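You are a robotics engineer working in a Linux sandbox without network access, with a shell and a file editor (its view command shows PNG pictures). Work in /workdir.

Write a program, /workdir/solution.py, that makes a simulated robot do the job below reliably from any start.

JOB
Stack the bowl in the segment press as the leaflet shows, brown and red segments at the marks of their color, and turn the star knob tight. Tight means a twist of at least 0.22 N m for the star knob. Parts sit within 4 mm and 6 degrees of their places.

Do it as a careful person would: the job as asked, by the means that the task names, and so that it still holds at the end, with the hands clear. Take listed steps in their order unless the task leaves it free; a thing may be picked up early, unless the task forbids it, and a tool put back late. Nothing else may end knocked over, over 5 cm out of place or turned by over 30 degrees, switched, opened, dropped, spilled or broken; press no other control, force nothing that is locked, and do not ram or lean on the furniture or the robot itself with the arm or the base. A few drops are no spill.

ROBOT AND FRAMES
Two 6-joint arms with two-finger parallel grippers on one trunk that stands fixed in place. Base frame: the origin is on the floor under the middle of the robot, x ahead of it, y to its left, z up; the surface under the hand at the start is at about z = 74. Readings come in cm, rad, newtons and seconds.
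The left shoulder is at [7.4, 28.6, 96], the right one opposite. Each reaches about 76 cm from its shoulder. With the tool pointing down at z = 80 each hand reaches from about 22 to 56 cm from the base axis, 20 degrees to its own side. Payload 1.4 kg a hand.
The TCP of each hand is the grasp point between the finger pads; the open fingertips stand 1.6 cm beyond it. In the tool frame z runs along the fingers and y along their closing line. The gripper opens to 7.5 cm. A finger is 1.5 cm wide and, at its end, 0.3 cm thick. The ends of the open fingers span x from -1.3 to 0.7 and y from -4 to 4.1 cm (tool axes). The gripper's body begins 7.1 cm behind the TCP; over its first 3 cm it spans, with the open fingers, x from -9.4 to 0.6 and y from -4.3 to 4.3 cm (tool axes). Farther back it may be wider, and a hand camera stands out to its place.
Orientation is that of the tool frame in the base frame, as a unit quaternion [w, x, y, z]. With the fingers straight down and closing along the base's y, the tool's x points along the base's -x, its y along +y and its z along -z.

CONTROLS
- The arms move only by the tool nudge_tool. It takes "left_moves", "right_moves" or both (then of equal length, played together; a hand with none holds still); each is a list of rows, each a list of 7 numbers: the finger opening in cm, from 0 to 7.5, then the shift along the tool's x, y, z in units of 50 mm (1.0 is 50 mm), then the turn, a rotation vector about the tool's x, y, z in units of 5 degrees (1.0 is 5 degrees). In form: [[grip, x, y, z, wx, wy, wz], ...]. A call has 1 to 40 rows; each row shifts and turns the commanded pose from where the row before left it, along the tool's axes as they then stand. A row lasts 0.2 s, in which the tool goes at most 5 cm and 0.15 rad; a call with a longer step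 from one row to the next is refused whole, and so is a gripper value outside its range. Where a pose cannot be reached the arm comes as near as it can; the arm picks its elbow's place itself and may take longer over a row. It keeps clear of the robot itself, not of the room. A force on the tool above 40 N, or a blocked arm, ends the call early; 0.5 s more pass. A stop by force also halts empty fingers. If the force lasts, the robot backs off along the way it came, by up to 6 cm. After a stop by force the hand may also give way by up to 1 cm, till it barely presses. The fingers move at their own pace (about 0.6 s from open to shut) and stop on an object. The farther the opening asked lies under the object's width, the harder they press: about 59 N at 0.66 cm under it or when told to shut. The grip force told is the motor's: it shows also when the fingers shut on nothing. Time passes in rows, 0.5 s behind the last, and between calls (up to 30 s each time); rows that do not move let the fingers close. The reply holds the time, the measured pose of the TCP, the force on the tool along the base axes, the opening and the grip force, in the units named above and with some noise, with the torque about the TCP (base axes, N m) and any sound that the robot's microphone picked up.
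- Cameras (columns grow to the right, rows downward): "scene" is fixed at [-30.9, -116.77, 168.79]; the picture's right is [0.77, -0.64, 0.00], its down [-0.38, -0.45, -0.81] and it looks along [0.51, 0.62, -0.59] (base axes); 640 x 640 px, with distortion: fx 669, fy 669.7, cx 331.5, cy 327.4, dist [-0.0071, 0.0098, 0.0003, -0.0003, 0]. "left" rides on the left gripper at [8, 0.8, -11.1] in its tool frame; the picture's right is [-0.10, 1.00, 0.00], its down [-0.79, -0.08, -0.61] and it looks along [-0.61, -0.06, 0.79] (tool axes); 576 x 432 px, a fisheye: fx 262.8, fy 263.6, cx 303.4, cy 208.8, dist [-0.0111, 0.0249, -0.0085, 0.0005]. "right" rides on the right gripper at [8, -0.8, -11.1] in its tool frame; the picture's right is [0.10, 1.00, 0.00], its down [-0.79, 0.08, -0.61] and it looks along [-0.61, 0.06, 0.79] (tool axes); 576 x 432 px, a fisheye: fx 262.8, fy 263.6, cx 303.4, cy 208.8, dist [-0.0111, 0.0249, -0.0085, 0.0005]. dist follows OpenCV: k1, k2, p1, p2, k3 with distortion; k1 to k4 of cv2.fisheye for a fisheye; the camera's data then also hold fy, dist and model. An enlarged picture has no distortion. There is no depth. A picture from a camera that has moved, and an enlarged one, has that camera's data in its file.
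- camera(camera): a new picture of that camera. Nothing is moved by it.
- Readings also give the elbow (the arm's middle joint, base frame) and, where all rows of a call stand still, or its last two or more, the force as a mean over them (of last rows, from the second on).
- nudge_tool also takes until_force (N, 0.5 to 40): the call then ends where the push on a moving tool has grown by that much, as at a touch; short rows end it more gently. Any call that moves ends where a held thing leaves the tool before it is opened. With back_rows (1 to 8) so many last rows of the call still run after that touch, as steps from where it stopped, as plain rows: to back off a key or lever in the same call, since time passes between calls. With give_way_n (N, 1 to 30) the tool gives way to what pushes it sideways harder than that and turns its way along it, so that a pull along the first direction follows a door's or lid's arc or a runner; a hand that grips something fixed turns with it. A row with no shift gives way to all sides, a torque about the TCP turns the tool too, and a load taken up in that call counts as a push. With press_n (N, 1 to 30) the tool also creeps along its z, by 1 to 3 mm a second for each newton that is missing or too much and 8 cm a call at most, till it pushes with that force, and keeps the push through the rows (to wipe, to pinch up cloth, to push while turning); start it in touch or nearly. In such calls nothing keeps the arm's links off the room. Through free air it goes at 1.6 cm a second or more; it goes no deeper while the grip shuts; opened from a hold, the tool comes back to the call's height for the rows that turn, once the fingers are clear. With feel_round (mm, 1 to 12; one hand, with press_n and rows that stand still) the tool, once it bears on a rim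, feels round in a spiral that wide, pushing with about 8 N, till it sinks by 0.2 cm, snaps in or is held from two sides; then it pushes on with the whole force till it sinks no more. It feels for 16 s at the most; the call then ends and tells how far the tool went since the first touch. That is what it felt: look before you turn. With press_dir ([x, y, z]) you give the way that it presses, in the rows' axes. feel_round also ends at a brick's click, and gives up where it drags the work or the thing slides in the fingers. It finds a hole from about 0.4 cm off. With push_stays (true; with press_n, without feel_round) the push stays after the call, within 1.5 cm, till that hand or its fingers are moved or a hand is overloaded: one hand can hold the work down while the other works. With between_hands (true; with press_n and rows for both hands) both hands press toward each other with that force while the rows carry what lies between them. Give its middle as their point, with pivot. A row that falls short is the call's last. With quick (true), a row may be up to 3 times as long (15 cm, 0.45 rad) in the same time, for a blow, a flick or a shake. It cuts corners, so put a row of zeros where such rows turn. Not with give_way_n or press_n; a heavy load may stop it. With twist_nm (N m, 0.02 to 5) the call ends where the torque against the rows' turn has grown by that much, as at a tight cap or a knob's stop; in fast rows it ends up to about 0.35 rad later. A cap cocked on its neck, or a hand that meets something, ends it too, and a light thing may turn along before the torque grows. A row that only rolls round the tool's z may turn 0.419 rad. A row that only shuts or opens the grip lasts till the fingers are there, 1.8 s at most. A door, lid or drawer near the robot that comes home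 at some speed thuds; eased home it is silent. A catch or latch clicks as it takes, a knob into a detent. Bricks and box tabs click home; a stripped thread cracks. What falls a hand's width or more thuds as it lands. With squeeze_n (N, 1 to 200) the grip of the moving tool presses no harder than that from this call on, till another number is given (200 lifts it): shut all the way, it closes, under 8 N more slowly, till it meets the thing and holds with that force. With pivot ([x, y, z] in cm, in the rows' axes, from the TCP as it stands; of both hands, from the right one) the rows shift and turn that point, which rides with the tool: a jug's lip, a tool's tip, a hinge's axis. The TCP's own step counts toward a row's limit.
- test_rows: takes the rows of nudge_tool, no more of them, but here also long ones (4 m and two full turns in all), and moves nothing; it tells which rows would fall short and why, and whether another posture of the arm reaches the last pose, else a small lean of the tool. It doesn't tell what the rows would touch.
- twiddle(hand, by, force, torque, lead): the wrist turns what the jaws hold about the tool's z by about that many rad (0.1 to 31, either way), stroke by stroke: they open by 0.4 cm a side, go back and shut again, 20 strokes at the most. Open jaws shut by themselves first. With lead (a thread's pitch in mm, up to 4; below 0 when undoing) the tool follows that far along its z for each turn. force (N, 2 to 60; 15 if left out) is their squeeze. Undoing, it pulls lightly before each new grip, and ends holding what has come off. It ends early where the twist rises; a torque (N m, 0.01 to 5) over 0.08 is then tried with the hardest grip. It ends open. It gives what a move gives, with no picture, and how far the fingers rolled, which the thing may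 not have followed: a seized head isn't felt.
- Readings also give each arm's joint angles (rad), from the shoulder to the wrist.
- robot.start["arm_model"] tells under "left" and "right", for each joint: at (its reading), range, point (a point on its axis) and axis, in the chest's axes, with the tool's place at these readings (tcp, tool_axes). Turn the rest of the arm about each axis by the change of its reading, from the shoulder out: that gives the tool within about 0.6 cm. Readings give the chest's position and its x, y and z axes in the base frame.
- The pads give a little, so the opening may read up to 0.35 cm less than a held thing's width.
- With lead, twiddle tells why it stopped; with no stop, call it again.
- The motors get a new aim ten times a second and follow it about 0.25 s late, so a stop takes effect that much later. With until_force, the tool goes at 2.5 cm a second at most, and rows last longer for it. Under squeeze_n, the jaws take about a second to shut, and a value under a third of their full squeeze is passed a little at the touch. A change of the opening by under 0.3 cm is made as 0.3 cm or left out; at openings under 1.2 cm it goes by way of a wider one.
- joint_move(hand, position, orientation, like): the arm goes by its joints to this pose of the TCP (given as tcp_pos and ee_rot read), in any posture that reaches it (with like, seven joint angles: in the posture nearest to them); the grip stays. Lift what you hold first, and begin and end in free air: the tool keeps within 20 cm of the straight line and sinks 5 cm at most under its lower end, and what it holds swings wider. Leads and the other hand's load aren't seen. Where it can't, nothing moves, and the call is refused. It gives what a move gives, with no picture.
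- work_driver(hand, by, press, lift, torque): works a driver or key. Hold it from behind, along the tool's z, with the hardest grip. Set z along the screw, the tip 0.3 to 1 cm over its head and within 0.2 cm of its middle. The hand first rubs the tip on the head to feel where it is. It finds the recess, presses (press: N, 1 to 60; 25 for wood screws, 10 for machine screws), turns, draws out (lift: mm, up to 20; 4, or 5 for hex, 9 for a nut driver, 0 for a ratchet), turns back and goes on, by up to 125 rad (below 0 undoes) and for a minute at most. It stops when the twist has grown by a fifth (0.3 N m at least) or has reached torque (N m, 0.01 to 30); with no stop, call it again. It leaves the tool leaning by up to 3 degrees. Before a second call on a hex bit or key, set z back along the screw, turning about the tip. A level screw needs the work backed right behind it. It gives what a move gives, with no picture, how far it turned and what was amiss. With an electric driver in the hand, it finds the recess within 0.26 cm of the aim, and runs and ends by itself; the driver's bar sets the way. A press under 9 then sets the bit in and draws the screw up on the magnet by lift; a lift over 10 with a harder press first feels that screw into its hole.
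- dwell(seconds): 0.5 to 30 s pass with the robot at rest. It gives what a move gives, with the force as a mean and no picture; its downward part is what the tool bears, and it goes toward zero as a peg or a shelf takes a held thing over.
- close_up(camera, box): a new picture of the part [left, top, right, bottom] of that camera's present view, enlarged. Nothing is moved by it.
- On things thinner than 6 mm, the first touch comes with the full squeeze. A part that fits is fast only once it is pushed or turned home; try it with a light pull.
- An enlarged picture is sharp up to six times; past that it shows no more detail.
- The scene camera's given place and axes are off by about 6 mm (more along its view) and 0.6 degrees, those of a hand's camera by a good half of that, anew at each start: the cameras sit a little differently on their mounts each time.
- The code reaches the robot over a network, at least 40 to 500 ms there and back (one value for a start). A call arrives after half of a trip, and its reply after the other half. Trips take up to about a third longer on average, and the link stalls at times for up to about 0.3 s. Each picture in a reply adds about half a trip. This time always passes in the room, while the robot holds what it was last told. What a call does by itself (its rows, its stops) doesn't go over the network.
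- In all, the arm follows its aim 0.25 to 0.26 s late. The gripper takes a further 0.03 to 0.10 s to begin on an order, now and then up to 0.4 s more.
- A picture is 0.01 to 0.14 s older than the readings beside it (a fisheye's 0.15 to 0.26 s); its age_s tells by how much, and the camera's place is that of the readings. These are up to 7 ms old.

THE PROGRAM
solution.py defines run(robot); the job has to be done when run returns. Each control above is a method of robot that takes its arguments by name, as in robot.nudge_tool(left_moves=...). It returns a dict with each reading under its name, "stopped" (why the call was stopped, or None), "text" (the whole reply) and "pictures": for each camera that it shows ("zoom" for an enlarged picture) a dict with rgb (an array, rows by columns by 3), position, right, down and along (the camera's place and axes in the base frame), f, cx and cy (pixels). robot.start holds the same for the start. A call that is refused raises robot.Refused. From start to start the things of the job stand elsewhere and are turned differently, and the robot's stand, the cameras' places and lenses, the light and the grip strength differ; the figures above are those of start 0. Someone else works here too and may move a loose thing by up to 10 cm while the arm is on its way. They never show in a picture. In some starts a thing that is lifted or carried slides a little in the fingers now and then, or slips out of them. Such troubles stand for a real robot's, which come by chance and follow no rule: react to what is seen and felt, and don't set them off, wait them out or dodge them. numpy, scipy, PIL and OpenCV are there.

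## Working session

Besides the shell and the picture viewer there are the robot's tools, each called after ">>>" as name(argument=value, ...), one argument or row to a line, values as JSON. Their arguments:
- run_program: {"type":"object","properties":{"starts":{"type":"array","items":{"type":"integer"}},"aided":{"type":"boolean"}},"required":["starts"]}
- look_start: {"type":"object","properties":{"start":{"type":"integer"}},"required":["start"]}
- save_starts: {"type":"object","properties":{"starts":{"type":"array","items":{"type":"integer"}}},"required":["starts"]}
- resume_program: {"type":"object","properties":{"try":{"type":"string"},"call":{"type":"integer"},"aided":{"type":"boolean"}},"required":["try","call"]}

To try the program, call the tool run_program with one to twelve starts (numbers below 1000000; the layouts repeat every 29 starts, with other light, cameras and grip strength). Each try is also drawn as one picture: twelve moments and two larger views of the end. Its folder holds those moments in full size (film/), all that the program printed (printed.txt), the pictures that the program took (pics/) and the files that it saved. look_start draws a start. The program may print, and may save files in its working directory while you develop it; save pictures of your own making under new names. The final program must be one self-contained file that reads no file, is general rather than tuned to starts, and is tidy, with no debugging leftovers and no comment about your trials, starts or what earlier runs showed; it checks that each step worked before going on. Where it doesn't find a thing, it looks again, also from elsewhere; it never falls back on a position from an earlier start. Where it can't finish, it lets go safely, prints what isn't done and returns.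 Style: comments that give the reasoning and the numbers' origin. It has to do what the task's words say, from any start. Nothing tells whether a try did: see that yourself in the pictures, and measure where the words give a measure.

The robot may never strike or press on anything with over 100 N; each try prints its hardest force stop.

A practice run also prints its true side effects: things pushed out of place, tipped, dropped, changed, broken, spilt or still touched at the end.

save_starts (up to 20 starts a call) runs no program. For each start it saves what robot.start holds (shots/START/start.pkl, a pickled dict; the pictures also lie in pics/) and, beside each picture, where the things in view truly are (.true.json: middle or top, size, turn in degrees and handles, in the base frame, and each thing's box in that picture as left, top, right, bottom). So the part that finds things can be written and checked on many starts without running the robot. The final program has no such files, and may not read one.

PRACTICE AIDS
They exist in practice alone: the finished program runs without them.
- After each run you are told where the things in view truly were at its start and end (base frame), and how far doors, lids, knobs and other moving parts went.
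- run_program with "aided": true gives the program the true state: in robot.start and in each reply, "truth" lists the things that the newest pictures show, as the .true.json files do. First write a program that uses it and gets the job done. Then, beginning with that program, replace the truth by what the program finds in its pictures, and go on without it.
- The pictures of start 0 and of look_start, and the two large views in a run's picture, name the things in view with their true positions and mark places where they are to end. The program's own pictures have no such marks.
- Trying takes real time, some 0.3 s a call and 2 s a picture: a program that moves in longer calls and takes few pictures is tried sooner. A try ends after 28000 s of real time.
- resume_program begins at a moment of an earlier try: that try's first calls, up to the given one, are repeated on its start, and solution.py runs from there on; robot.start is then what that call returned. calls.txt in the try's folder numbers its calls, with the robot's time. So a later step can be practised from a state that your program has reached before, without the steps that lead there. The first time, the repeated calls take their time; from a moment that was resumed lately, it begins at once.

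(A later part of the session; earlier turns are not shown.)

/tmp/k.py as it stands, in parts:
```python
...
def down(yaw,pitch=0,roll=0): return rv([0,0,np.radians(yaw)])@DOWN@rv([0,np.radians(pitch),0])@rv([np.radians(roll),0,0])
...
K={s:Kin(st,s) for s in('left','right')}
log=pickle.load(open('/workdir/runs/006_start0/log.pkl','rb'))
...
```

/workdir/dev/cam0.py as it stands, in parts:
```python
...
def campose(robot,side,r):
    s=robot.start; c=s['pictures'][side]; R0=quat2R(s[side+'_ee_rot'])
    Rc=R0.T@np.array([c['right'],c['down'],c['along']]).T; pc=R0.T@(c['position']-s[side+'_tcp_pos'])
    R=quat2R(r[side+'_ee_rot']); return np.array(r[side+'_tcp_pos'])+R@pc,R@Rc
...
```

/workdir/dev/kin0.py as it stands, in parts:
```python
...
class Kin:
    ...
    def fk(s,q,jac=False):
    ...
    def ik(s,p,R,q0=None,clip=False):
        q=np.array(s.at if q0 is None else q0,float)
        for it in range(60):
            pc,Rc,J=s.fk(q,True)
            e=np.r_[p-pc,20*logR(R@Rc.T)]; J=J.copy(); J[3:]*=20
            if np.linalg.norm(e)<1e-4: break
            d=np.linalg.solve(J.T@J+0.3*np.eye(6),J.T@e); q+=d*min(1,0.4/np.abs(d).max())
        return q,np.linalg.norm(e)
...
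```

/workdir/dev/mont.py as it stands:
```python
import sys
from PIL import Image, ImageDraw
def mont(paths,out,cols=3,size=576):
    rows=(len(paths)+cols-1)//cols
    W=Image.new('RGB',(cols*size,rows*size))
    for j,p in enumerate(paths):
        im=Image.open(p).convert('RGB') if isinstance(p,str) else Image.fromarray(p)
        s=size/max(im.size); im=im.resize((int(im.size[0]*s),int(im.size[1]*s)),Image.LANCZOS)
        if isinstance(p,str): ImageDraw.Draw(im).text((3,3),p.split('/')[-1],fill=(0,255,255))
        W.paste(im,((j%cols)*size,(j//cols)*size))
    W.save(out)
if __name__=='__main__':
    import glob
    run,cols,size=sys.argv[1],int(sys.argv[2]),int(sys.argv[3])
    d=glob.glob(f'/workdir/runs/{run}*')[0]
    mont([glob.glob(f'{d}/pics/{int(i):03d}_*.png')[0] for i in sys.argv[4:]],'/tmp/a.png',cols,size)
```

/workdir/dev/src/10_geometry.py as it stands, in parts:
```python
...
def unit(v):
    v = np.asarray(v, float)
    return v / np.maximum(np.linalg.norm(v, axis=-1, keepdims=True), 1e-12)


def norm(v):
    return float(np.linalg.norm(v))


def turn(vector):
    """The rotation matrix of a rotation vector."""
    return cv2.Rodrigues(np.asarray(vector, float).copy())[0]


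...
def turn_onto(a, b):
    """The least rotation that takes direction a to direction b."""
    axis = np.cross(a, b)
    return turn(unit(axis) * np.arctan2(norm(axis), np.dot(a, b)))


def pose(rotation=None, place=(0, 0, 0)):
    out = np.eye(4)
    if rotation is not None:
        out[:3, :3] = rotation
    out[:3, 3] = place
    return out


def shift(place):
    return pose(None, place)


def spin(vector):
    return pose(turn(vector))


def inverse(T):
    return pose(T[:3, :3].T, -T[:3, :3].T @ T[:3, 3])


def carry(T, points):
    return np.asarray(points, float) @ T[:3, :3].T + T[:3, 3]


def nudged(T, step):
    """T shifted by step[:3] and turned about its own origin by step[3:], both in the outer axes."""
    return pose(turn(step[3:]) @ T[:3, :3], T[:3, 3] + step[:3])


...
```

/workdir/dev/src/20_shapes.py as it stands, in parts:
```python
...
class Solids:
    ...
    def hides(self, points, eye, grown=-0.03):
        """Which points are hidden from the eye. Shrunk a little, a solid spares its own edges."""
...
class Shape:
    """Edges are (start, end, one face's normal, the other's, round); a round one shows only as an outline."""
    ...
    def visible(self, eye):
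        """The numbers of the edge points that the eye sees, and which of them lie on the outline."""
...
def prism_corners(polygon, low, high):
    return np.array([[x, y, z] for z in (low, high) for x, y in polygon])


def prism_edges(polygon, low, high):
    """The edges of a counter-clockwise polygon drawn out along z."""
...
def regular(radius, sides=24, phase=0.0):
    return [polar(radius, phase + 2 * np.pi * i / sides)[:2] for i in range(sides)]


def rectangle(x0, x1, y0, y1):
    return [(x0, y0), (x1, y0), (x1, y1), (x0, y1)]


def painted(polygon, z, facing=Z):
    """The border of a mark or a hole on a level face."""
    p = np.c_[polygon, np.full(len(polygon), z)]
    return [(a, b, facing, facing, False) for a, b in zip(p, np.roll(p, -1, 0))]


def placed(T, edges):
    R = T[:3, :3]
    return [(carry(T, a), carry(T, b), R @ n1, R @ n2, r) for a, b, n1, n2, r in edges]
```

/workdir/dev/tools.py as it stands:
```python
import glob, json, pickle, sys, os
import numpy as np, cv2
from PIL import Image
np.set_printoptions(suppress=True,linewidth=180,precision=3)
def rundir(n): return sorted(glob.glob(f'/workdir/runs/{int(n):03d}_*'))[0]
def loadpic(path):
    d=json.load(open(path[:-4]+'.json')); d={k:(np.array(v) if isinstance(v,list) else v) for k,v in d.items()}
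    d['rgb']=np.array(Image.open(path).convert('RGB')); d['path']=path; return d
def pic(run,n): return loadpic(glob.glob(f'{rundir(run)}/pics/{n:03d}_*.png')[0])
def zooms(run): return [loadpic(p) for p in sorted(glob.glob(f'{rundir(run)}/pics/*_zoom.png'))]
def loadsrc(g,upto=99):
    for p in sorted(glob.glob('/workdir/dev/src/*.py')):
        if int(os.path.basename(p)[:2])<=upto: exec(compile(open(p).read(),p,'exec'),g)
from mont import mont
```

View /tmp/a.png

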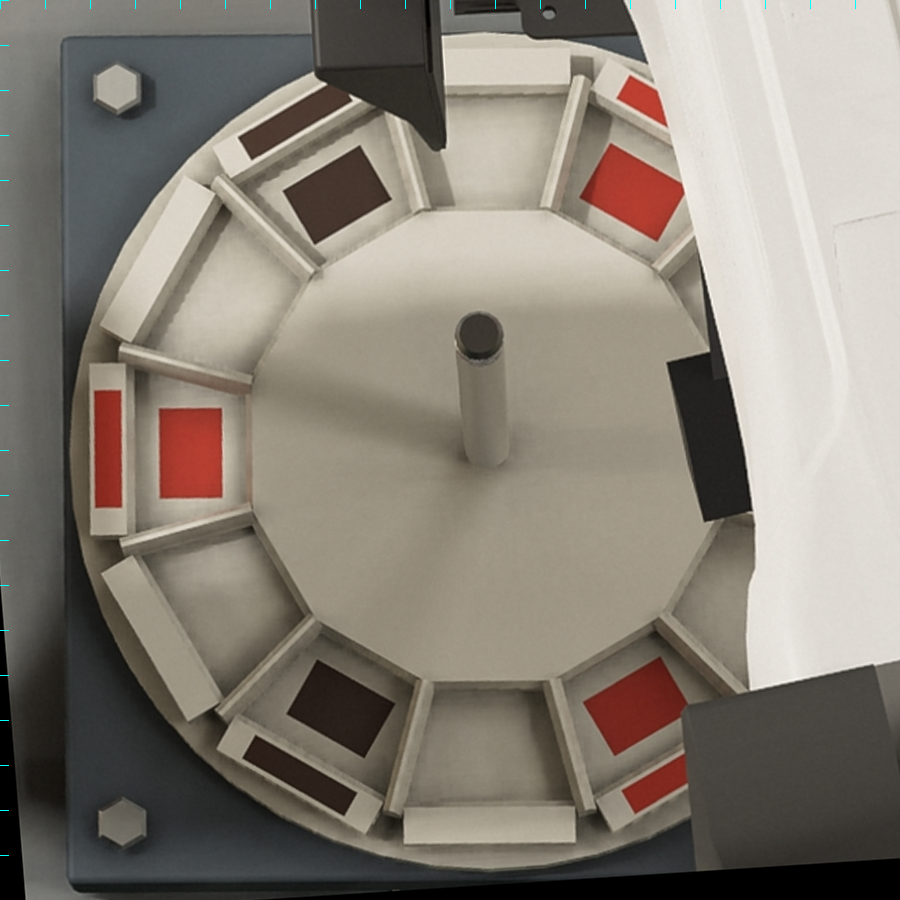

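```bash
cd /workdir && cat > dev/src/30_view.py <<'EOF'
# ---------------------------------------------------------------------------------------------
# Pictures, and fitting a shape's edges to them.
# ---------------------------------------------------------------------------------------------
def camera_pose(picture):
    axes = np.array([picture["right"], picture["down"], picture["along"]]).T
    return pose(Rotation.from_matrix(axes).as_matrix(), picture["position"])


class View:
    """An enlarged picture, which is free of distortion, and the pose of its camera."""

    def __init__(self, picture):
        self.rgb, self.f = picture["rgb"], float(picture["f"])
        self.centre = np.array([picture["cx"], picture["cy"]], float)
        self.size = self.rgb.shape[0]
        self.pose = camera_pose(picture)
        self.blind = np.zeros(self.rgb.shape[:2], np.uint8)
        # Logarithms make a contrast the same in light and in shade; the 14 keeps the grain in black down.
        r, g, b = cv2.split(np.log(cv2.GaussianBlur(self.rgb.astype(np.float32), (0, 0), 1.2) + 14))
        self.tones = cv2.merge([(r + g + b) / 3, 1.3 * (r - g), 1.3 * (g - b)])
        self.slopes = [cv2.Sobel(self.tones, -1, *order, scale=1 / 8) for order in ((1, 0), (0, 1))]

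    @property
    def eye(self):
        return self.pose[:3, 3]

    def project(self, points):
        local = (np.asarray(points, float) - self.eye) @ self.pose[:3, :3]
        return self.centre + self.f * local[..., :2] / np.maximum(local[..., 2:], 0.5)

    def rays(self, pixels):
        flat = (np.asarray(pixels, float) - self.centre) / self.f
        return unit(np.concatenate([flat, np.ones_like(flat[..., :1])], -1)) @ self.pose[:3, :3].T

    def on_level(self, pixels, z):
        rays = self.rays(pixels)
        return self.eye + rays * ((z - self.eye[2]) / rays[..., 2:])

    def scale(self, point):
        """Pixels per cm at a point."""
        return self.f / max((point - self.eye) @ self.pose[:3, 2], 0.5)

    def shows(self, pixels, border=3):
        inside = ((pixels > border) & (pixels < self.size - 1 - border)).all(-1)
        index = np.clip(pixels, 0, self.size - 1).astype(int)
        return inside & (self.blind[index[..., 1], index[..., 0]] == 0)

    def silhouette(self, solids, T):
        mask = np.zeros((self.size, self.size), np.uint8)
        for corners in solids.corners:
            pixels = np.clip(self.project(carry(T, corners)), -4000, 4000)
            cv2.fillConvexPoly(mask, cv2.convexHull(np.round(pixels * 4).astype(np.int32)), 1, shift=2)
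        return mask

    def contrast(self, pixels, normals):
        """How strong an edge with that normal is at those pixels; crossing edges count against it."""
        where = pixels.astype(np.float32)
        dx, dy = (cv2.remap(s, where, None, cv2.INTER_LINEAR) for s in self.slopes)
        nx, ny = normals[..., :1].astype(np.float32), normals[..., 1:].astype(np.float32)
        across, along = dx * nx + dy * ny, dy * nx - dx * ny
        return np.sqrt(np.maximum((across ** 2).sum(-1) - 2 * (along ** 2).sum(-1), 0))


class Outline:
    """The edge points of a posed shape that a view shows, with their normals in the picture."""

    def __init__(self, view, shape, T, hiders=(), most=700):
        index, outer = shape.visible(carry(inverse(T), view.eye))
        keep = view.shows(view.project(carry(T, shape.points[index])))
        for solids, where in hiders:
            back = inverse(where)
            keep &= ~solids.hides(carry(back @ T, shape.points[index]), carry(back, view.eye), 0.03)
        stride = int(keep.sum()) // most + 1
        self.index, self.outer = index[keep][::stride], outer[keep][::stride]
        self.points = carry(T, shape.points[self.index])
        self.pixels = view.project(self.points)
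        along = unit(view.project(self.points + 0.01 * shape.along[self.index] @ T[:3, :3].T) - self.pixels)
        self.normals = along[:, ::-1] * [1, -1]
        self.view, self.origin = view, T[:3, 3]

    def __len__(self):
        return len(self.index)

    def jacobian(self):
        """How far each point moves along its normal for a step of the shape (see nudged)."""
        view = self.view
        local = (self.points - view.eye) @ view.pose[:3, :3]
        outward = -(self.normals * local[:, :2]).sum(1) / local[:, 2]
        push = (view.f / local[:, 2:] * np.c_[self.normals, outward]) @ view.pose[:3, :3].T
        return np.c_[push, np.cross(self.points - self.origin, push)]

    def edges(self, reach):
        """The picture's edges on each normal: their offsets in pixels, and weights from 0 to 1."""
        offsets = np.arange(-reach - 1, reach + 2)
        pixels = self.pixels[:, None] + offsets[None, :, None] * self.normals[:, None]
        along = 2.0 * (self.normals[:, ::-1] * [1, -1])[:, None]
        strength = sum(self.view.contrast(pixels + k * along, self.normals[:, None]) for k in (-1, 0, 1)) / 3
        before, here, after = strength[:, :-2], strength[:, 1:-1], strength[:, 2:]
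        peak = (here > before) & (here >= after) & self.view.shows(pixels[:, 1:-1])
        fine = 0.5 * (before - after) / np.minimum(before - 2 * here + after, -1e-6)
        # After the blur, a step of 10 % in tone rises by 0.025 a pixel; grain stays under half of that.
        return offsets[1:-1] + np.clip(fine, -0.5, 0.5), peak * here ** 2 / (here ** 2 + 0.02 ** 2) * (here > 0.006)


class Fit:
    """A pose found in a picture. match is the share of the visible edge points that lie on an edge."""

    def __init__(self, T, match=0.0, count=0, information=None):
        self.pose, self.match, self.count, self.information = T, match, count, information


def fit_edges(view, shape, guess, spread, reach=8, hiders=(), prior=None):
    """Pull a shape's edges onto the picture's, first softly from reach pixels away, then sharply.

    spread (six values, as a step) tells how far the pose may be from prior, which is guess unless given.
    """
    T, prior = guess, guess if prior is None else prior
    stiffness = np.diag(1 / np.square(spread)) if np.ndim(spread) == 1 else np.linalg.inv(spread)
    widths = np.geomspace(max(reach / 2, 1.2), 0.9, 3 if reach < 8 else 4)
    for width in widths:
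        outline = Outline(view, shape, T, hiders)
        if len(outline) < 12:
            return Fit(guess)
        offsets, weights = outline.edges(int(2.5 * width) + 2)
        J, step, pull = outline.jacobian(), np.zeros(6), gap(T, prior)
        # Neighbouring points share their errors, so all of them count as 40 independent ones at the most.
        share = min(1.0, 40 / len(outline)) / width ** 2
        for _ in range(8):
            near = weights * np.exp(-0.5 * ((offsets - (J @ step)[:, None]) / width) ** 2)
            total = near.sum(1)
            target = (near * offsets).sum(1) / np.maximum(total, 1e-9)
            trust = share * total / (total + 0.25)
            information = J.T @ (trust[:, None] * J)
            step = np.linalg.solve(information + stiffness, J.T @ (trust * target) + stiffness @ pull)
        T = nudged(T, step)
    hits = (weights * (np.abs(offsets - (J @ step)[:, None]) < 1.6)).max(1)
    return Fit(T, float(hits.mean()), len(outline), information)


def slide_onto_edges(view, shape, guess, reach, hiders=(), tries=3):
    """Poses within reach cm across the line of sight at which the shape's edges fit best."""
    outline = Outline(view, shape, guess, hiders, most=220)
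    if len(outline) < 12:
        return [guess]
    pixel_reach = reach * view.scale(guess[:3, 3])
    grid = np.linspace(-pixel_reach, pixel_reach, int(np.clip(pixel_reach, 9, 61)))
    shifts = np.stack(np.meshgrid(grid, grid), -1).reshape(-1, 2)
    # One map for each of eight edge directions, widened so that the grid cannot step over an edge.
    width = int(grid[1] - grid[0]) // 2 * 2 + 3
    sector = np.round(np.arctan2(outline.normals[:, 1], outline.normals[:, 0]) / (np.pi / 8)).astype(int) % 8
    score = np.zeros(len(shifts))
    for k in np.unique(sector):
        nx, ny = float(np.cos(k * np.pi / 8)), float(np.sin(k * np.pi / 8))
        dx, dy = view.slopes
        power = np.maximum(np.square(dx * nx + dy * ny).sum(-1) - 2 * np.square(dy * nx - dx * ny).sum(-1), 0)
        strength = np.where(view.blind > 0, 0.3, power / (power + 0.03 ** 2)).astype(np.float32)
        strength = cv2.blur(cv2.dilate(strength, np.ones((width, width))), (width, width))
        where = (outline.pixels[sector == k][:, None] + shifts).astype(np.float32)
        score += cv2.remap(strength, where, None, cv2.INTER_NEAREST, borderValue=0.1).sum(0)
    found, centre = [], view.project(guess[:3, 3])
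    for _ in range(tries):
        best = shifts[score.argmax()]
        score[np.linalg.norm(shifts - best, axis=1) < max(8, pixel_reach / 6)] = -1
        swing = turn_onto(view.rays(centre), view.rays(centre + best))
        found.append(pose(guess[:3, :3], view.eye + swing @ (guess[:3, 3] - view.eye)))
    return found


EOF
cat > dev/ba.py <<'EOF'
"""offline: fit shape parameters + one pose per view"""
from tools import *
loadsrc(globals(),39)
def draw(view,shape,T,hiders=(),im=None,col=(0,255,255)):
    im=view.rgb.copy() if im is None else im
    o=Outline(view,shape,T,hiders,most=5000)
    for u in o.pixels: cv2.circle(im,(int(round(u[0]*8)),int(round(u[1]*8))),5,col,-1,cv2.LINE_AA,shift=3)
    return im
def darkmask(v,thr=62):
    g=cv2.GaussianBlur(v.rgb,(0,0),2).astype(int); m=((g.max(2)<thr)&(g.max(2)-g.min(2)<14)).astype(np.uint8)
    m=cv2.morphologyEx(m,cv2.MORPH_OPEN,np.ones((9,9))); v.blind=cv2.dilate(m,np.ones((13,13)))
def bundle(make,par,free,views,Ts,widths=(3,2,1.5,1,1,1),spread=None,hiders=None,verbose=True):
    par=dict(par); Ts=list(Ts); pri=list(Ts)
    for width in widths:
        sh=make(par); dsh=[]
        for k in free:
            q=dict(par); q[k]+=1e-4; s2=make(q)
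            if len(s2.points)!=len(sh.points): q[k]-=2e-4; s2=make(q); dsh.append((sh.points-s2.points)/1e-4)
            else: dsh.append((s2.points-sh.points)/1e-4)
        n=len(free)+6*len(views); data=[]
        for i,(v,T) in enumerate(zip(views,Ts)):
            o=Outline(v,sh,T,hiders[i] if hiders else (),most=4000); off,w=o.edges(int(2.5*width)+2); J6=o.jacobian()
            J=np.zeros((len(o),n)); J[:,len(free)+6*i:len(free)+6*i+6]=J6
            for j,d in enumerate(dsh): J[:,j]=(J6[:,:3]*(d[o.index]@T[:3,:3].T)).sum(1)
            data.append((J,off,w))
        J=np.vstack([d[0] for d in data]); off=np.vstack([d[1] for d in data]); w=np.vstack([d[2] for d in data])
        st=np.zeros(n); K=np.r_[np.full(len(free),1.0),np.tile(1/np.square(spread if spread is not None else [3,3,3,.2,.2,.2]),len(views))]
        pull=np.r_[np.zeros(len(free)),np.concatenate([gap(T,P) for T,P in zip(Ts,pri)])]
        for _ in range(10):
            near=w*np.exp(-.5*((off-(J@st)[:,None])/width)**2); tot=near.sum(1); tg=(near*off).sum(1)/np.maximum(tot,1e-9); tr=.2*tot/(tot+.25)/width**2
            H=J.T@(tr[:,None]*J)+np.diag(K); st=np.linalg.solve(H,J.T@(tr*tg)+K*pull)
        for j,k in enumerate(free): par[k]+=st[j]
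        Ts=[nudged(T,st[len(free)+6*i:len(free)+6*i+6]) for i,T in enumerate(Ts)]
    sd=np.sqrt(np.diag(np.linalg.inv(H)))
    if verbose:
        print(' '.join(f'{k}={par[k]:.3f}({sd[j]:.3f})' for j,k in enumerate(free)))
        print('match',(w*(np.abs(off-(J@st)[:,None])<1.6)).max(1).mean())
    return par,Ts
EOF
cat > /tmp/r.py <<'EOF'
import sys; sys.path.insert(0,'/workdir/dev')
from ba import *
def make(p,full=False):
    E=[];S=[]
    sq=rectangle(-9.5,9.5,-9.5,9.5); E+=prism_edges(sq,0,p['hb']); S.append(prism_corners(sq,0,p['hb']))
    pl=regular(p['rp'],48); E+=prism_edges(pl,p['hb'],p['hp']); S.append(prism_corners(pl,p['hb'],p['hp']))
    rod=regular(p['rr'],16); E+=prism_edges(rod,p['hi'],p['top']); S.append(prism_corners(rod,p['hi'],p['top']))
    for k in range(12):
        T=spin(Z*k*30*DEG)
        f=rectangle(p['f0'],p['f1'],-p['fw'],p['fw'])
        if full: E+=placed(T,painted(f,p['hf']))
        S.append(carry(T,prism_corners(f,p['hp'],p['hf'])))
        if k%2==0:
            E+=placed(T,painted(rectangle(p['m0'],p['m1'],-p['mw'],p['mw']),p['hp']+.01))
            E+=placed(T,painted(rectangle(p['n0'],p['n1'],-p['nw'],p['nw']),p['hf']+.01))
    bo=regular(p['ri']/np.cos(15*DEG),12,15*DEG); S.append(prism_corners(bo,p['hp'],p['hi']))
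    if full: E+=painted(bo,p['hi'])
    for x in(-1,1):
        for y in(-1,1):
            E+=placed(shift([x*p['bx'],y*p['bx'],0]),painted(regular(p['br'],6),p['bh']))
    return Shape(E,S)
par=dict(hb=1.6,hp=2.3,rp=9.25,rr=.5,top=15.7,hi=2.7,hf=3.0,f0=8.0,f1=8.82,fw=1.9,m0=5.9,m1=7.27,mw=1.0,n0=8.12,n1=8.72,nw=1.3,ri=5.2,bx=8.15,br=.55,bh=2.0)
Tt=pose(turn(Z*90*DEG),[38.7,-20,75.5])
sh=make(par)
views=[View(p) for p in zooms(6)[:18]]+[View(pic(3,6))]
Ts=[]
for v in views:
    darkmask(v)
    best=None
    for g in slide_onto_edges(v,sh,Tt,2.5):
        f=fit_edges(v,sh,g,[2,2,2,.1,.1,.1],reach=20)
        f=fit_edges(v,sh,f.pose,[2,2,2,.1,.1,.1],reach=8)
        if best is None or f.match>best.match: best=f
    Ts.append(best.pose); print(round(best.match,2),best.count,gap(Tt,best.pose)*[1,1,1,57.3,57.3,57.3])
free=[k for k in par if k not in('f0','f1','fw','ri','hi')]
par,Ts=bundle(make,par,free,views,Ts,widths=(4,4,3,3,2,2,1.5,1,1))
mk=lambda p:make(p,True)
par,Ts=bundle(mk,par,list(par),views,Ts,widths=(2,2,1.5,1,1))
pickle.dump((par,Ts),open('/tmp/press.pkl','wb'))
sh=mk(par)
mont([draw(views[i],sh,Ts[i]) for i in (0,7,12,18)],'/tmp/a.png',2,800)
EOF
time python3 /tmp/r.py
```

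```text
0.7 570 [ 0.84   0.377  0.83   0.932 -1.865 -1.53 ]
0.76 674 [ 0.822  0.354  0.432  0.818 -2.769 -1.457]
0.76 643 [ 1.101  0.369  0.623  0.993 -2.387 -1.43 ]
0.71 640 [ 1.217  0.853  0.528  1.134 -2.661 -1.175]
0.78 642 [ 0.972  1.025  0.66   1.223 -2.302 -0.979]
0.72 647 [ 0.746  0.506  0.512  0.968 -1.923 -1.533]
0.75 588 [ 0.411  0.757  0.559  1.403 -1.458 -1.284]
0.67 635 [ 0.449  0.75   0.553  0.757 -1.969 -1.314]
0.71 597 [ 0.984  0.632  0.846  1.369 -1.739 -1.156]
0.75 691 [ 0.816 -0.181  0.551 -0.021 -1.424 -1.455]
0.73 560 [ 0.644  0.503  0.845  0.844 -1.542 -1.394]
0.77 394 [ 0.595  0.468  0.755  1.059 -2.206 -1.376]
0.67 590 [ 0.381  0.404  0.673  1.04  -2.035 -1.399]
0.67 513 [ 0.643  0.499  0.726  0.989 -2.06  -1.333]
0.73 514 [ 1.204 -0.192  0.805  0.069 -2.169 -1.347]
0.74 497 [ 1.155  0.389  0.595  0.312 -2.168 -1.139]
0.62 442 [ 0.855  0.445  0.418  0.646 -2.427 -1.126]
0.69 484 [ 1.053  0.391  0.582  0.538 -2.262 -1.152]
0.77 505 [-0.326 -1.279  0.378 -0.189  0.03   0.032]
hb=1.942(0.030) hp=2.594(0.030) rp=9.387(0.003) rr=0.485(0.002) top=15.730(0.036) hf=3.197(0.030) m0=5.970(0.004) m1=7.312(0.004) mw=0.974(0.003) n0=8.188(0.004) n1=8.717(0.004) nw=1.287(0.005) bx=8.251(0.005) br=0.604(0.005) bh=2.359(0.031)
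match 0.8422173
hb=2.148(0.046) hp=2.804(0.045) rp=9.383(0.003) rr=0.485(0.002) top=15.925(0.051) hi=3.178(0.046) hf=3.417(0.045) f0=8.002(0.003) f1=8.884(0.003) fw=1.925(0.003) m0=5.969(0.004) m1=7.310(0.004) mw=0.975(0.003) n0=8.184(0.004) n1=8.714(0.004) nw=1.286(0.005) ri=5.371(0.003) bx=8.246(0.004) br=0.604(0.004) bh=2.570(0.046)
match 0.77771366
real	0m46.741s
user	0m48.005s
sys	0m3.300s
```

View /tmp/a.png

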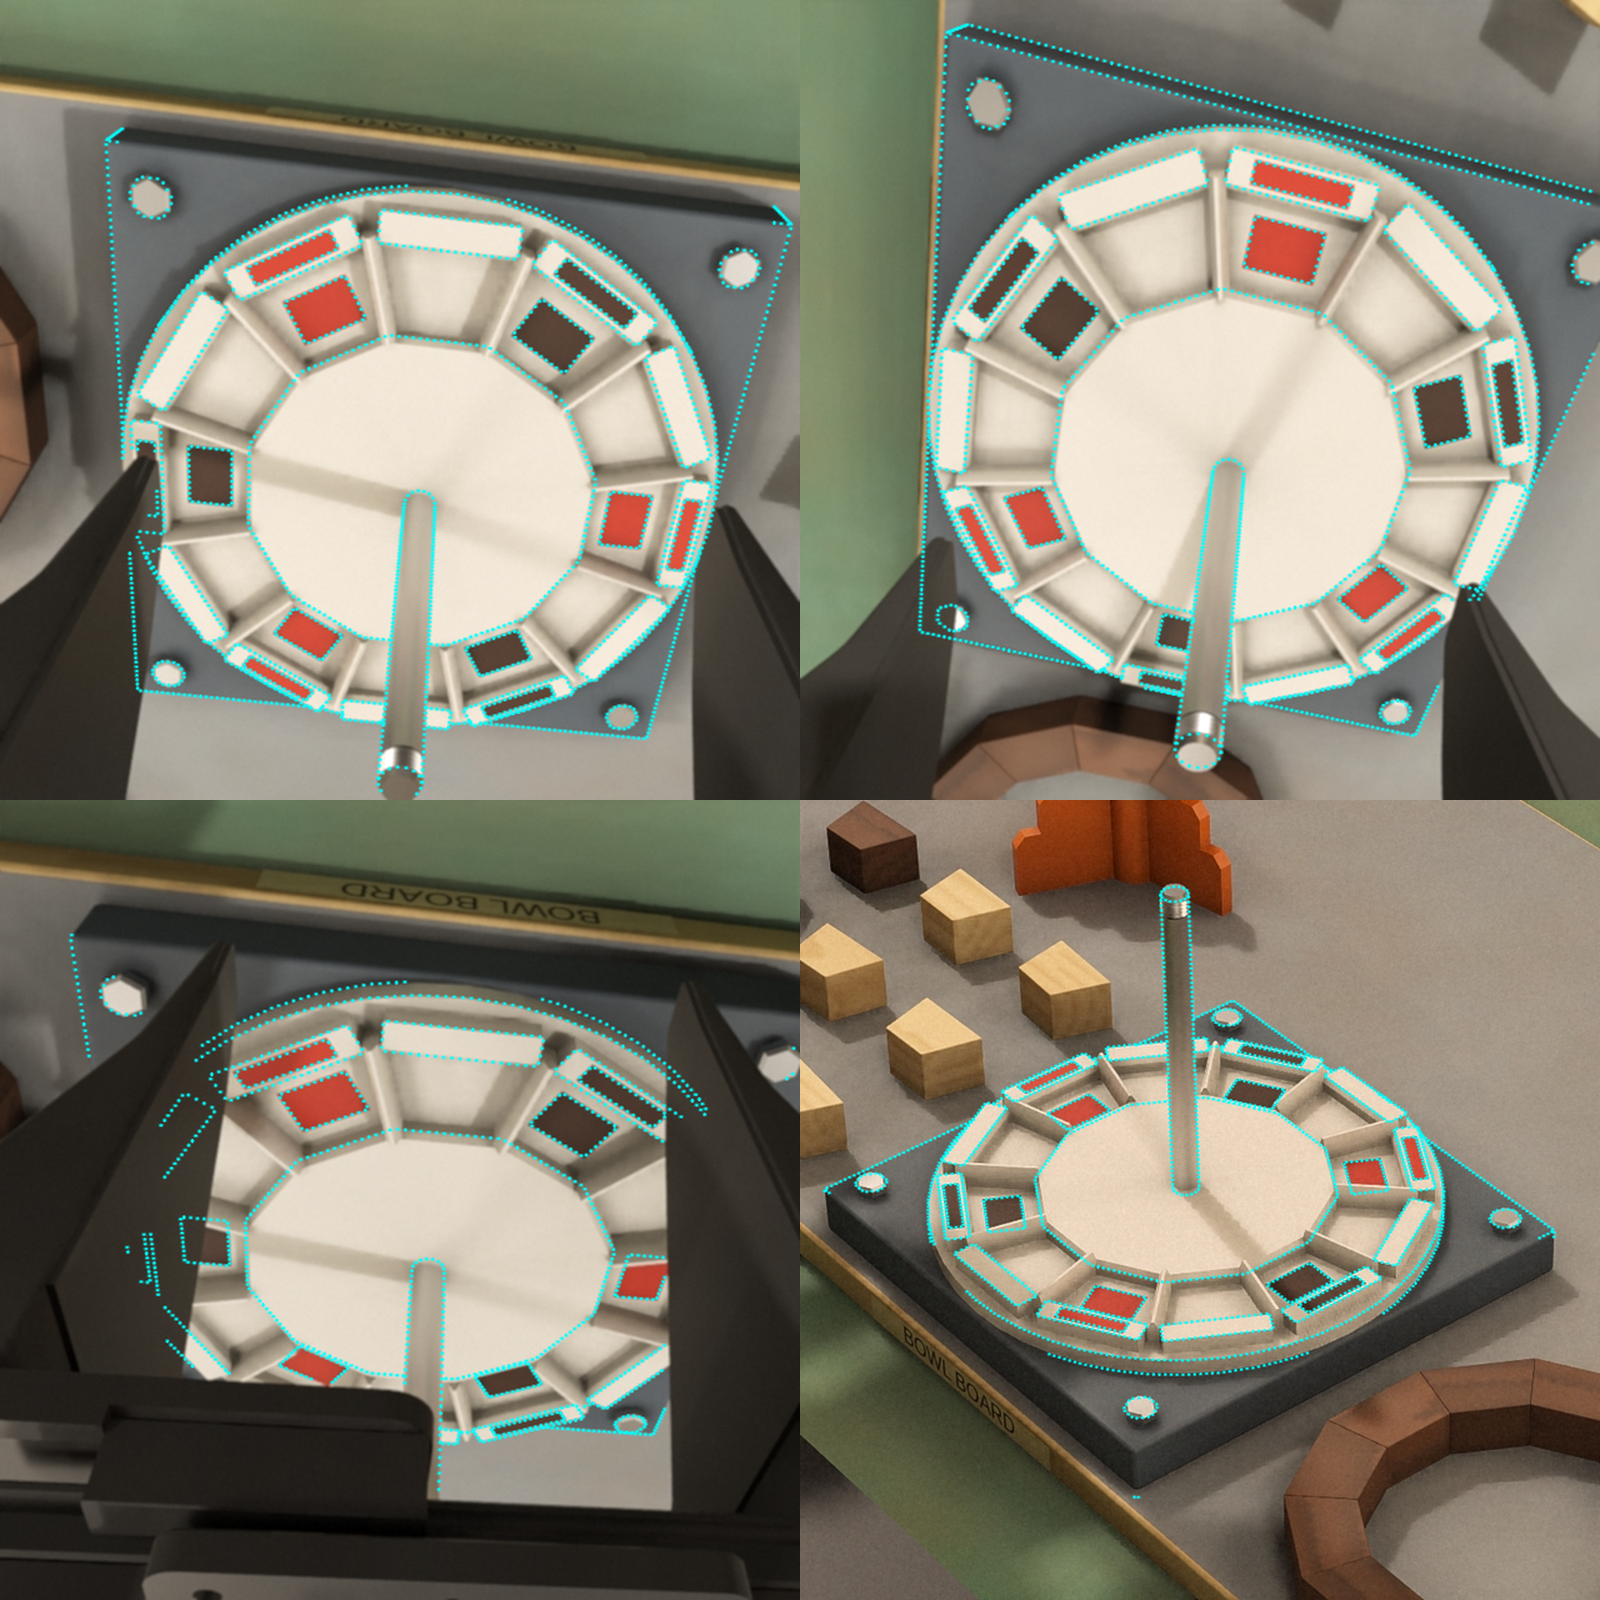

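```bash
cd /workdir && python3 - <<'EOF'
p='/workdir/dev/src/30_view.py'
s=open(p).read()
a=s.index("        # Logarithms make"); b=s.index("    @property")
s=s[:a]+'''        # Slopes are taken relative to the brightness around, so that a contrast is the same in light and
        # in shade (the 14 keeps the grain in black down), then split into brightness and two colour parts.
        smooth = cv2.GaussianBlur(self.rgb.astype(np.float32), (0, 0), 1.2)
        around = cv2.blur(cv2.blur(smooth, (13, 13)), (13, 13)) + 14
        mix = np.array([[1 / 3, 1 / 3, 1 / 3], [1.3, -1.3, 0], [0, 1.3, -1.3]], np.float32)
        self.slopes = [cv2.transform(cv2.Sobel(smooth, -1, *order, scale=1 / 8) / around, mix)
                       for order in ((1, 0), (0, 1))]

'''+s[b:]
open(p,'w').write(s)
EOF
cat > dev/pressfit.py <<'EOF'
from ba import *
def make(p,full=True):
    E=[];S=[]
    sq=rectangle(-9.5,9.5,-9.5,9.5); E+=prism_edges(sq,p['h0'],p['hb']); S.append(prism_corners(sq,0,p['hb']))
    pl=regular(p['rp'],48); E+=prism_edges(pl,p['hb'],p['hp']); S.append(prism_corners(pl,p['hb'],p['hp']))
    rod=regular(p['rr'],16); E+=prism_edges(rod,p['hi'],p['top']-.2); S.append(prism_corners(rod,p['hi'],p['top']))
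    for k in range(12):
        T=spin(Z*k*30*DEG)
        f=rectangle(p['f0'],p['f1'],-p['fw'],p['fw'])
        if full: E+=placed(T,painted(f,p['hf']))
        S.append(carry(T,prism_corners(f,p['hp'],p['hf'])))
        if k%2==0:
            E+=placed(T,painted(rectangle(p['m0'],p['m1'],-p['mw'],p['mw']),p['hp']+.01))
            E+=placed(T,painted(rectangle(p['n0'],p['n1'],-p['nw'],p['nw']),p['hf']+.01))
    bo=regular(p['ri']/np.cos(15*DEG),12,15*DEG); S.append(prism_corners(bo,p['hp'],p['hi']))
    if full: E+=painted(bo,p['hi'])
    for x in(-1,1):
        for y in(-1,1):
            E+=placed(shift([x*p['bx'],y*p['bx'],0]),painted(regular(p['br'],6),p['bh']))
    return Shape(E,S)
par=dict(h0=0.,hb=1.95,hp=2.6,rp=9.4,rr=.49,top=15.7,hi=2.98,hf=3.2,f0=8.0,f1=8.89,fw=1.93,m0=5.95,m1=7.33,mw=1.0,n0=8.17,n1=8.73,nw=1.3,ri=5.37,bx=8.25,br=.6,bh=2.37)
Tt=pose(turn(Z*90*DEG),[38.7,-20,75.5])
EOF
cat > /tmp/r.py <<'EOF'
import sys; sys.path.insert(0,'/workdir/dev')
from pressfit import *
sh=make(par)
views=[View(p) for p in zooms(6)[:18]+zooms(7)]
Ts=[]
G=nudged(Tt,np.array([.8,.5,.6,.017,-.035,-.024]))
for v in views:
    darkmask(v,70)
    f=fit_edges(v,sh,G,[2,2,2,.1,.1,.1],reach=20)
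    f=fit_edges(v,sh,f.pose,[2,2,2,.1,.1,.1],reach=8); Ts.append(f.pose)
    print(round(f.match,2),end=' ')
par,Ts=bundle(make,par,[k for k in par if k!='hp'],views,Ts,widths=(2,1.5,1,1))
pickle.dump(([v.pose for v in views],Ts),open('/tmp/press.pkl','wb'))
EOF
time python3 /tmp/r.py
cat > /tmp/r2.py <<'EOF'
import sys; sys.path.insert(0,'/workdir/dev')
from pressfit import *
exec(open('/workdir/dev/base0.py').read()); exec(open('/workdir/dev/kin0.py').read())
Vs,Ts=pickle.load(open('/tmp/press.pkl','rb'))
st=pickle.load(open('/workdir/shots/0/start.pkl','rb')); K=Kin(st,'right')
M=inverse(pose(*K.fk(K.at)[::-1]))@camera_pose(st['pictures']['right'])
recs=[]
for run in (6,7):
    log=pickle.load(open(rundir(run)+'/log.pkl','rb'))
    for i,d in enumerate(log):
        if d['tag']=='press':
            g=log[i-1]; qc=g['qc'] if 'qc' in g else K.ik(g['cp'],g['cR'],K.at)[0]; recs.append(qc)
rows=[]
for V,T,qc in zip(Vs,Ts,recs):
    tool=V@inverse(M); q,_=K.ik(tool[:3,3],tool[:3,:3],qc)
    true=Tt@inverse(T)@V@inverse(M); qt,_=K.ik(true[:3,3],true[:3,:3],q)
    e=gap(tool,true)
    print(q.round(2),'lag',((qc-q)*1e3).round().astype(int),'dq',((qt-q)*1e3).round().astype(int),e[:3].round(2),(e[3:]/DEG).round(1))
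EOF
python3 /tmp/r2.py
```

```text
0.76 0.76 0.82 0.8 0.76 0.82 0.79 0.79 0.77 0.77 0.79 0.75 0.67 0.77 0.74 0.81 0.64 0.81 0.72 0.66 0.69 0.68 0.71 0.74 0.74 0.74 0.74 0.71 0.69 0.7 0.73 0.73 0.73 0.73 0.74 0.75 0.74 0.72 h0=-0.289(0.053) hb=1.966(0.005) rp=9.386(0.003) rr=0.487(0.002) top=15.898(0.023) hi=2.996(0.004) hf=3.212(0.003) f0=8.025(0.002) f1=8.890(0.003) fw=1.927(0.002) m0=5.960(0.003) m1=7.340(0.003) mw=0.993(0.002) n0=8.180(0.003) n1=8.742(0.003) nw=1.307(0.003) ri=5.383(0.002) bx=8.256(0.004) br=0.600(0.003) bh=2.359(0.006)
match 0.7477529
[0.34 0.13 1.73 1.3  1.56 0.35] lag [ -3 -23  14 -19  12 -12] dq [  2  24 -28  45   5 -24] [-0.31 -0.27  0.21] [-1.   2.1  1.5]
[0.29 0.31 1.54 1.29 1.56 0.3 ] lag [ -5  18 -22   1  10 -12] dq [  3  23 -35  48   5 -23] [-0.26 -0.17  0.26] [-0.8  1.9  1.5]
[ 0.24  0.3   1.58  1.29  1.56 -0.45] lag [ -8 -24  11 -13   9 -14] dq [  1  28 -38  56   8 -23] [-0.27 -0.27  0.28] [-1.   2.5  1.4]
[ 0.25  0.28  1.6   1.29  1.56 -1.13] lag [  3 -30  20 -18   9 -17] dq [-11  26 -32  52   8 -30] [-0.22 -0.62  0.11] [-1.   2.5  1.1]
[ 0.3   0.27  1.62  1.28  1.56 -1.78] lag [  2 -33  23 -17  10 -17] dq [-18  29 -35  50   8 -34] [-0.03 -0.77 -0.03] [-1.1  2.3  0.9]
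[ 0.33  0.33  1.51  1.28  1.56 -0.04] lag [-6 11 -9 15 11 17] dq [  0  29 -43  55   5 -29] [-0.16 -0.29  0.28] [-1.   2.1  1.7]
[0.34 0.32 1.52 1.28 1.56 1.04] lag [ 8 -4 13  8 11 12] dq [ -4  33 -46  49   6 -26] [-0.01 -0.31  0.12] [-1.   1.8  1.3]
[0.34 0.3  1.58 1.28 1.56 1.81] lag [  1 -21   6  -4  12  14] dq [ -5  36 -46  47   9 -29] [ 0.04 -0.3  -0.09] [-1.1  1.8  1.4]
[0.33 0.12 1.77 1.02 1.65 0.33] lag [ -5 -25  15 -18  -1 -13] dq [  2  26 -27  46   6 -23] [-0.37 -0.25 -0.08] [-1.4  2.3  1.4]
[-0.05  0.26  1.6   1.28  1.24 -0.04] lag [ -3  19 -23  17 -14 -12] dq [  6  22 -33  44   5 -19] [-0.23  0.03  0.23] [-0.2  1.6  1.4]
[0.33 0.13 1.73 1.28 1.55 0.32] lag [  5 -20  16   3  17  18] dq [ -4  25 -28  42   5 -28] [-0.18 -0.39  0.17] [-0.9  2.   1.3]
[0.38 0.04 2.11 1.01 1.55 0.37] lag [ 11 -19  15 -18  16  19] dq [ -8  21 -21  40   5 -30] [-0.25 -0.52  0.17] [-1.   2.   1.3]
[0.38 0.12 2.27 0.75 1.55 0.37] lag [ 10  15   7 -13  16  17] dq [-10  18 -23  43   4 -32] [-0.25 -0.55  0.19] [-1.   2.   1.3]
[ 0.38 -0.02  1.95  1.22  1.55  0.37] lag [ 10 -13 -15  14  16  17] dq [ -7  21 -21  36   6 -28] [-0.18 -0.46  0.17] [-1.   1.8  1.2]
[ 0.01 -0.02  1.95  1.22  1.56 -1.04] lag [-13 -20  -6  15   8 -18] dq [ -6  20 -17  33   0 -31] [-0.27 -0.22  0.03] [0.  2.1 1.4]
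[ 0.07  0.2   1.72  1.21  1.56 -1.48] lag [  3  15 -20  10   9 -20] dq [-13  23 -31  47   4 -31] [-0.21 -0.52  0.1 ] [-0.4  2.2  1. ]
[ 0.07  0.32  1.96  0.85  1.56 -1.48] lag [  2  11  15 -13   9 -19] dq [-12  23 -33  52   5 -31] [-0.21 -0.51  0.08] [-0.4  2.4  1.1]
[ 0.07  0.25  1.71  1.21  1.56 -1.48] lag [  2 -28 -11  14   9 -16] dq [-12  27 -31  44   4 -31] [-0.12 -0.48 -0.01] [-0.3  2.2  1.1]
[0.38 0.05 2.07 1.01 1.56 0.39] lag [ -8  11  17 -19  12 -13] dq [  0  20 -23  43   6 -25] [-0.33 -0.34  0.21] [-1.1  1.9  1.5]
[0.39 0.05 2.09 1.01 1.57 0.39] lag [ 0 15 10 -6 14 -2] dq [ -4  19 -23  40   3 -28] [-0.24 -0.38  0.25] [-0.9  1.9  1.4]
[0.39 0.07 2.1  1.02 1.58 0.39] lag [ 8 15 13  3 12  9] dq [ -8  14 -22  37   4 -30] [-0.13 -0.45  0.31] [-0.8  1.5  1.2]
[0.4  0.08 2.11 1.02 1.6  0.4 ] lag [ 8 15 16 13 12 14] dq [ -8  17 -20  34   5 -30] [-0.11 -0.46  0.22] [-0.8  1.6  1.3]
[0.41 0.09 2.13 1.03 1.6  0.41] lag [12 12 14 13 15 17] dq [-11  11 -20  30   5 -31] [ 0.03 -0.47  0.33] [-0.6  1.2  1.2]
[0.41 0.09 2.13 1.03 1.6  0.41] lag [12 12 14 12 14 17] dq [ -9  16 -20  34   8 -30] [-0.08 -0.52  0.25] [-0.9  1.6  1.2]
[0.41 0.09 2.13 1.03 1.6  0.41] lag [3 1 2 0 3 5] dq [ -6  18 -20  34   9 -29] [-0.13 -0.47  0.23] [-1.   1.6  1.4]
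[0.4  0.09 2.12 1.03 1.6  0.4 ] lag [ -5 -11  -9 -10  -8  -5] dq [ -1  18 -19  36   9 -27] [-0.22 -0.41  0.22] [-1.1  1.7  1.5]
[0.4  0.09 2.12 1.02 1.6  0.4 ] lag [ -9 -21 -13 -19 -16 -13] dq [  0  19 -19  39  12 -25] [-0.31 -0.45  0.19] [-1.4  1.9  1.5]
[0.39 0.08 2.11 1.01 1.59 0.39] lag [-11 -28 -15 -18 -20 -16] dq [  0  19 -15  38  10 -27] [-0.43 -0.49  0.1 ] [-1.4  2.1  1.5]
[0.37 0.07 2.1  1.   1.58 0.38] lag [-12 -25 -20 -15 -19 -17] dq [  0  21 -20  42  12 -25] [-0.37 -0.47  0.14] [-1.5  2.1  1.5]
[0.36 0.06 2.08 0.99 1.56 0.36] lag [ -8 -29 -14 -20 -17 -13] dq [  1  22 -18  40  12 -24] [-0.44 -0.46  0.03] [-1.5  2.2  1.4]
[0.34 0.04 2.07 0.98 1.55 0.35] lag [ -6 -22 -19 -17 -17 -11] dq [  3  22 -17  40  11 -24] [-0.48 -0.4  -0.02] [-1.5  2.2  1.5]
[0.33 0.04 2.06 0.97 1.54 0.34] lag [ -5 -29 -17 -19 -16  -9] dq [  2  22 -20  41  11 -24] [-0.43 -0.39  0.  ] [-1.5  2.1  1.4]
[0.33 0.04 2.06 0.97 1.54 0.34] lag [ -5 -28 -17 -19 -15  -8] dq [  2  22 -20  41   9 -25] [-0.42 -0.38  0.03] [-1.4  2.1  1.5]
[0.33 0.04 2.06 0.96 1.54 0.34] lag [  5 -15  -5  -7  -4   3] dq [ -1  21 -20  41   8 -27] [-0.37 -0.43  0.04] [-1.3  2.   1.4]
[0.34 0.04 2.06 0.96 1.54 0.34] lag [12 -4  6  6  7 14] dq [ -6  20 -22  41   7 -28] [-0.29 -0.51  0.1 ] [-1.2  1.9  1.2]
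[0.35 0.04 2.07 0.97 1.54 0.34] lag [13  7 14 15 17 19] dq [ -8  19 -22  39   6 -31] [-0.2  -0.52  0.14] [-1.1  1.7  1.3]
[0.37 0.04 2.08 0.98 1.56 0.36] lag [ 8 16 16 16 14 16] dq [ -9  17 -22  37   4 -30] [-0.15 -0.48  0.19] [-0.9  1.6  1.2]
[0.38 0.06 2.08 0.99 1.57 0.38] lag [ 9 13 19 13 16 12] dq [-10  16 -23  36   4 -33] [-0.08 -0.49  0.26] [-0.8  1.5  1.3]
real	0m28.682s
user	0m30.693s
sys	0m3.237s
```

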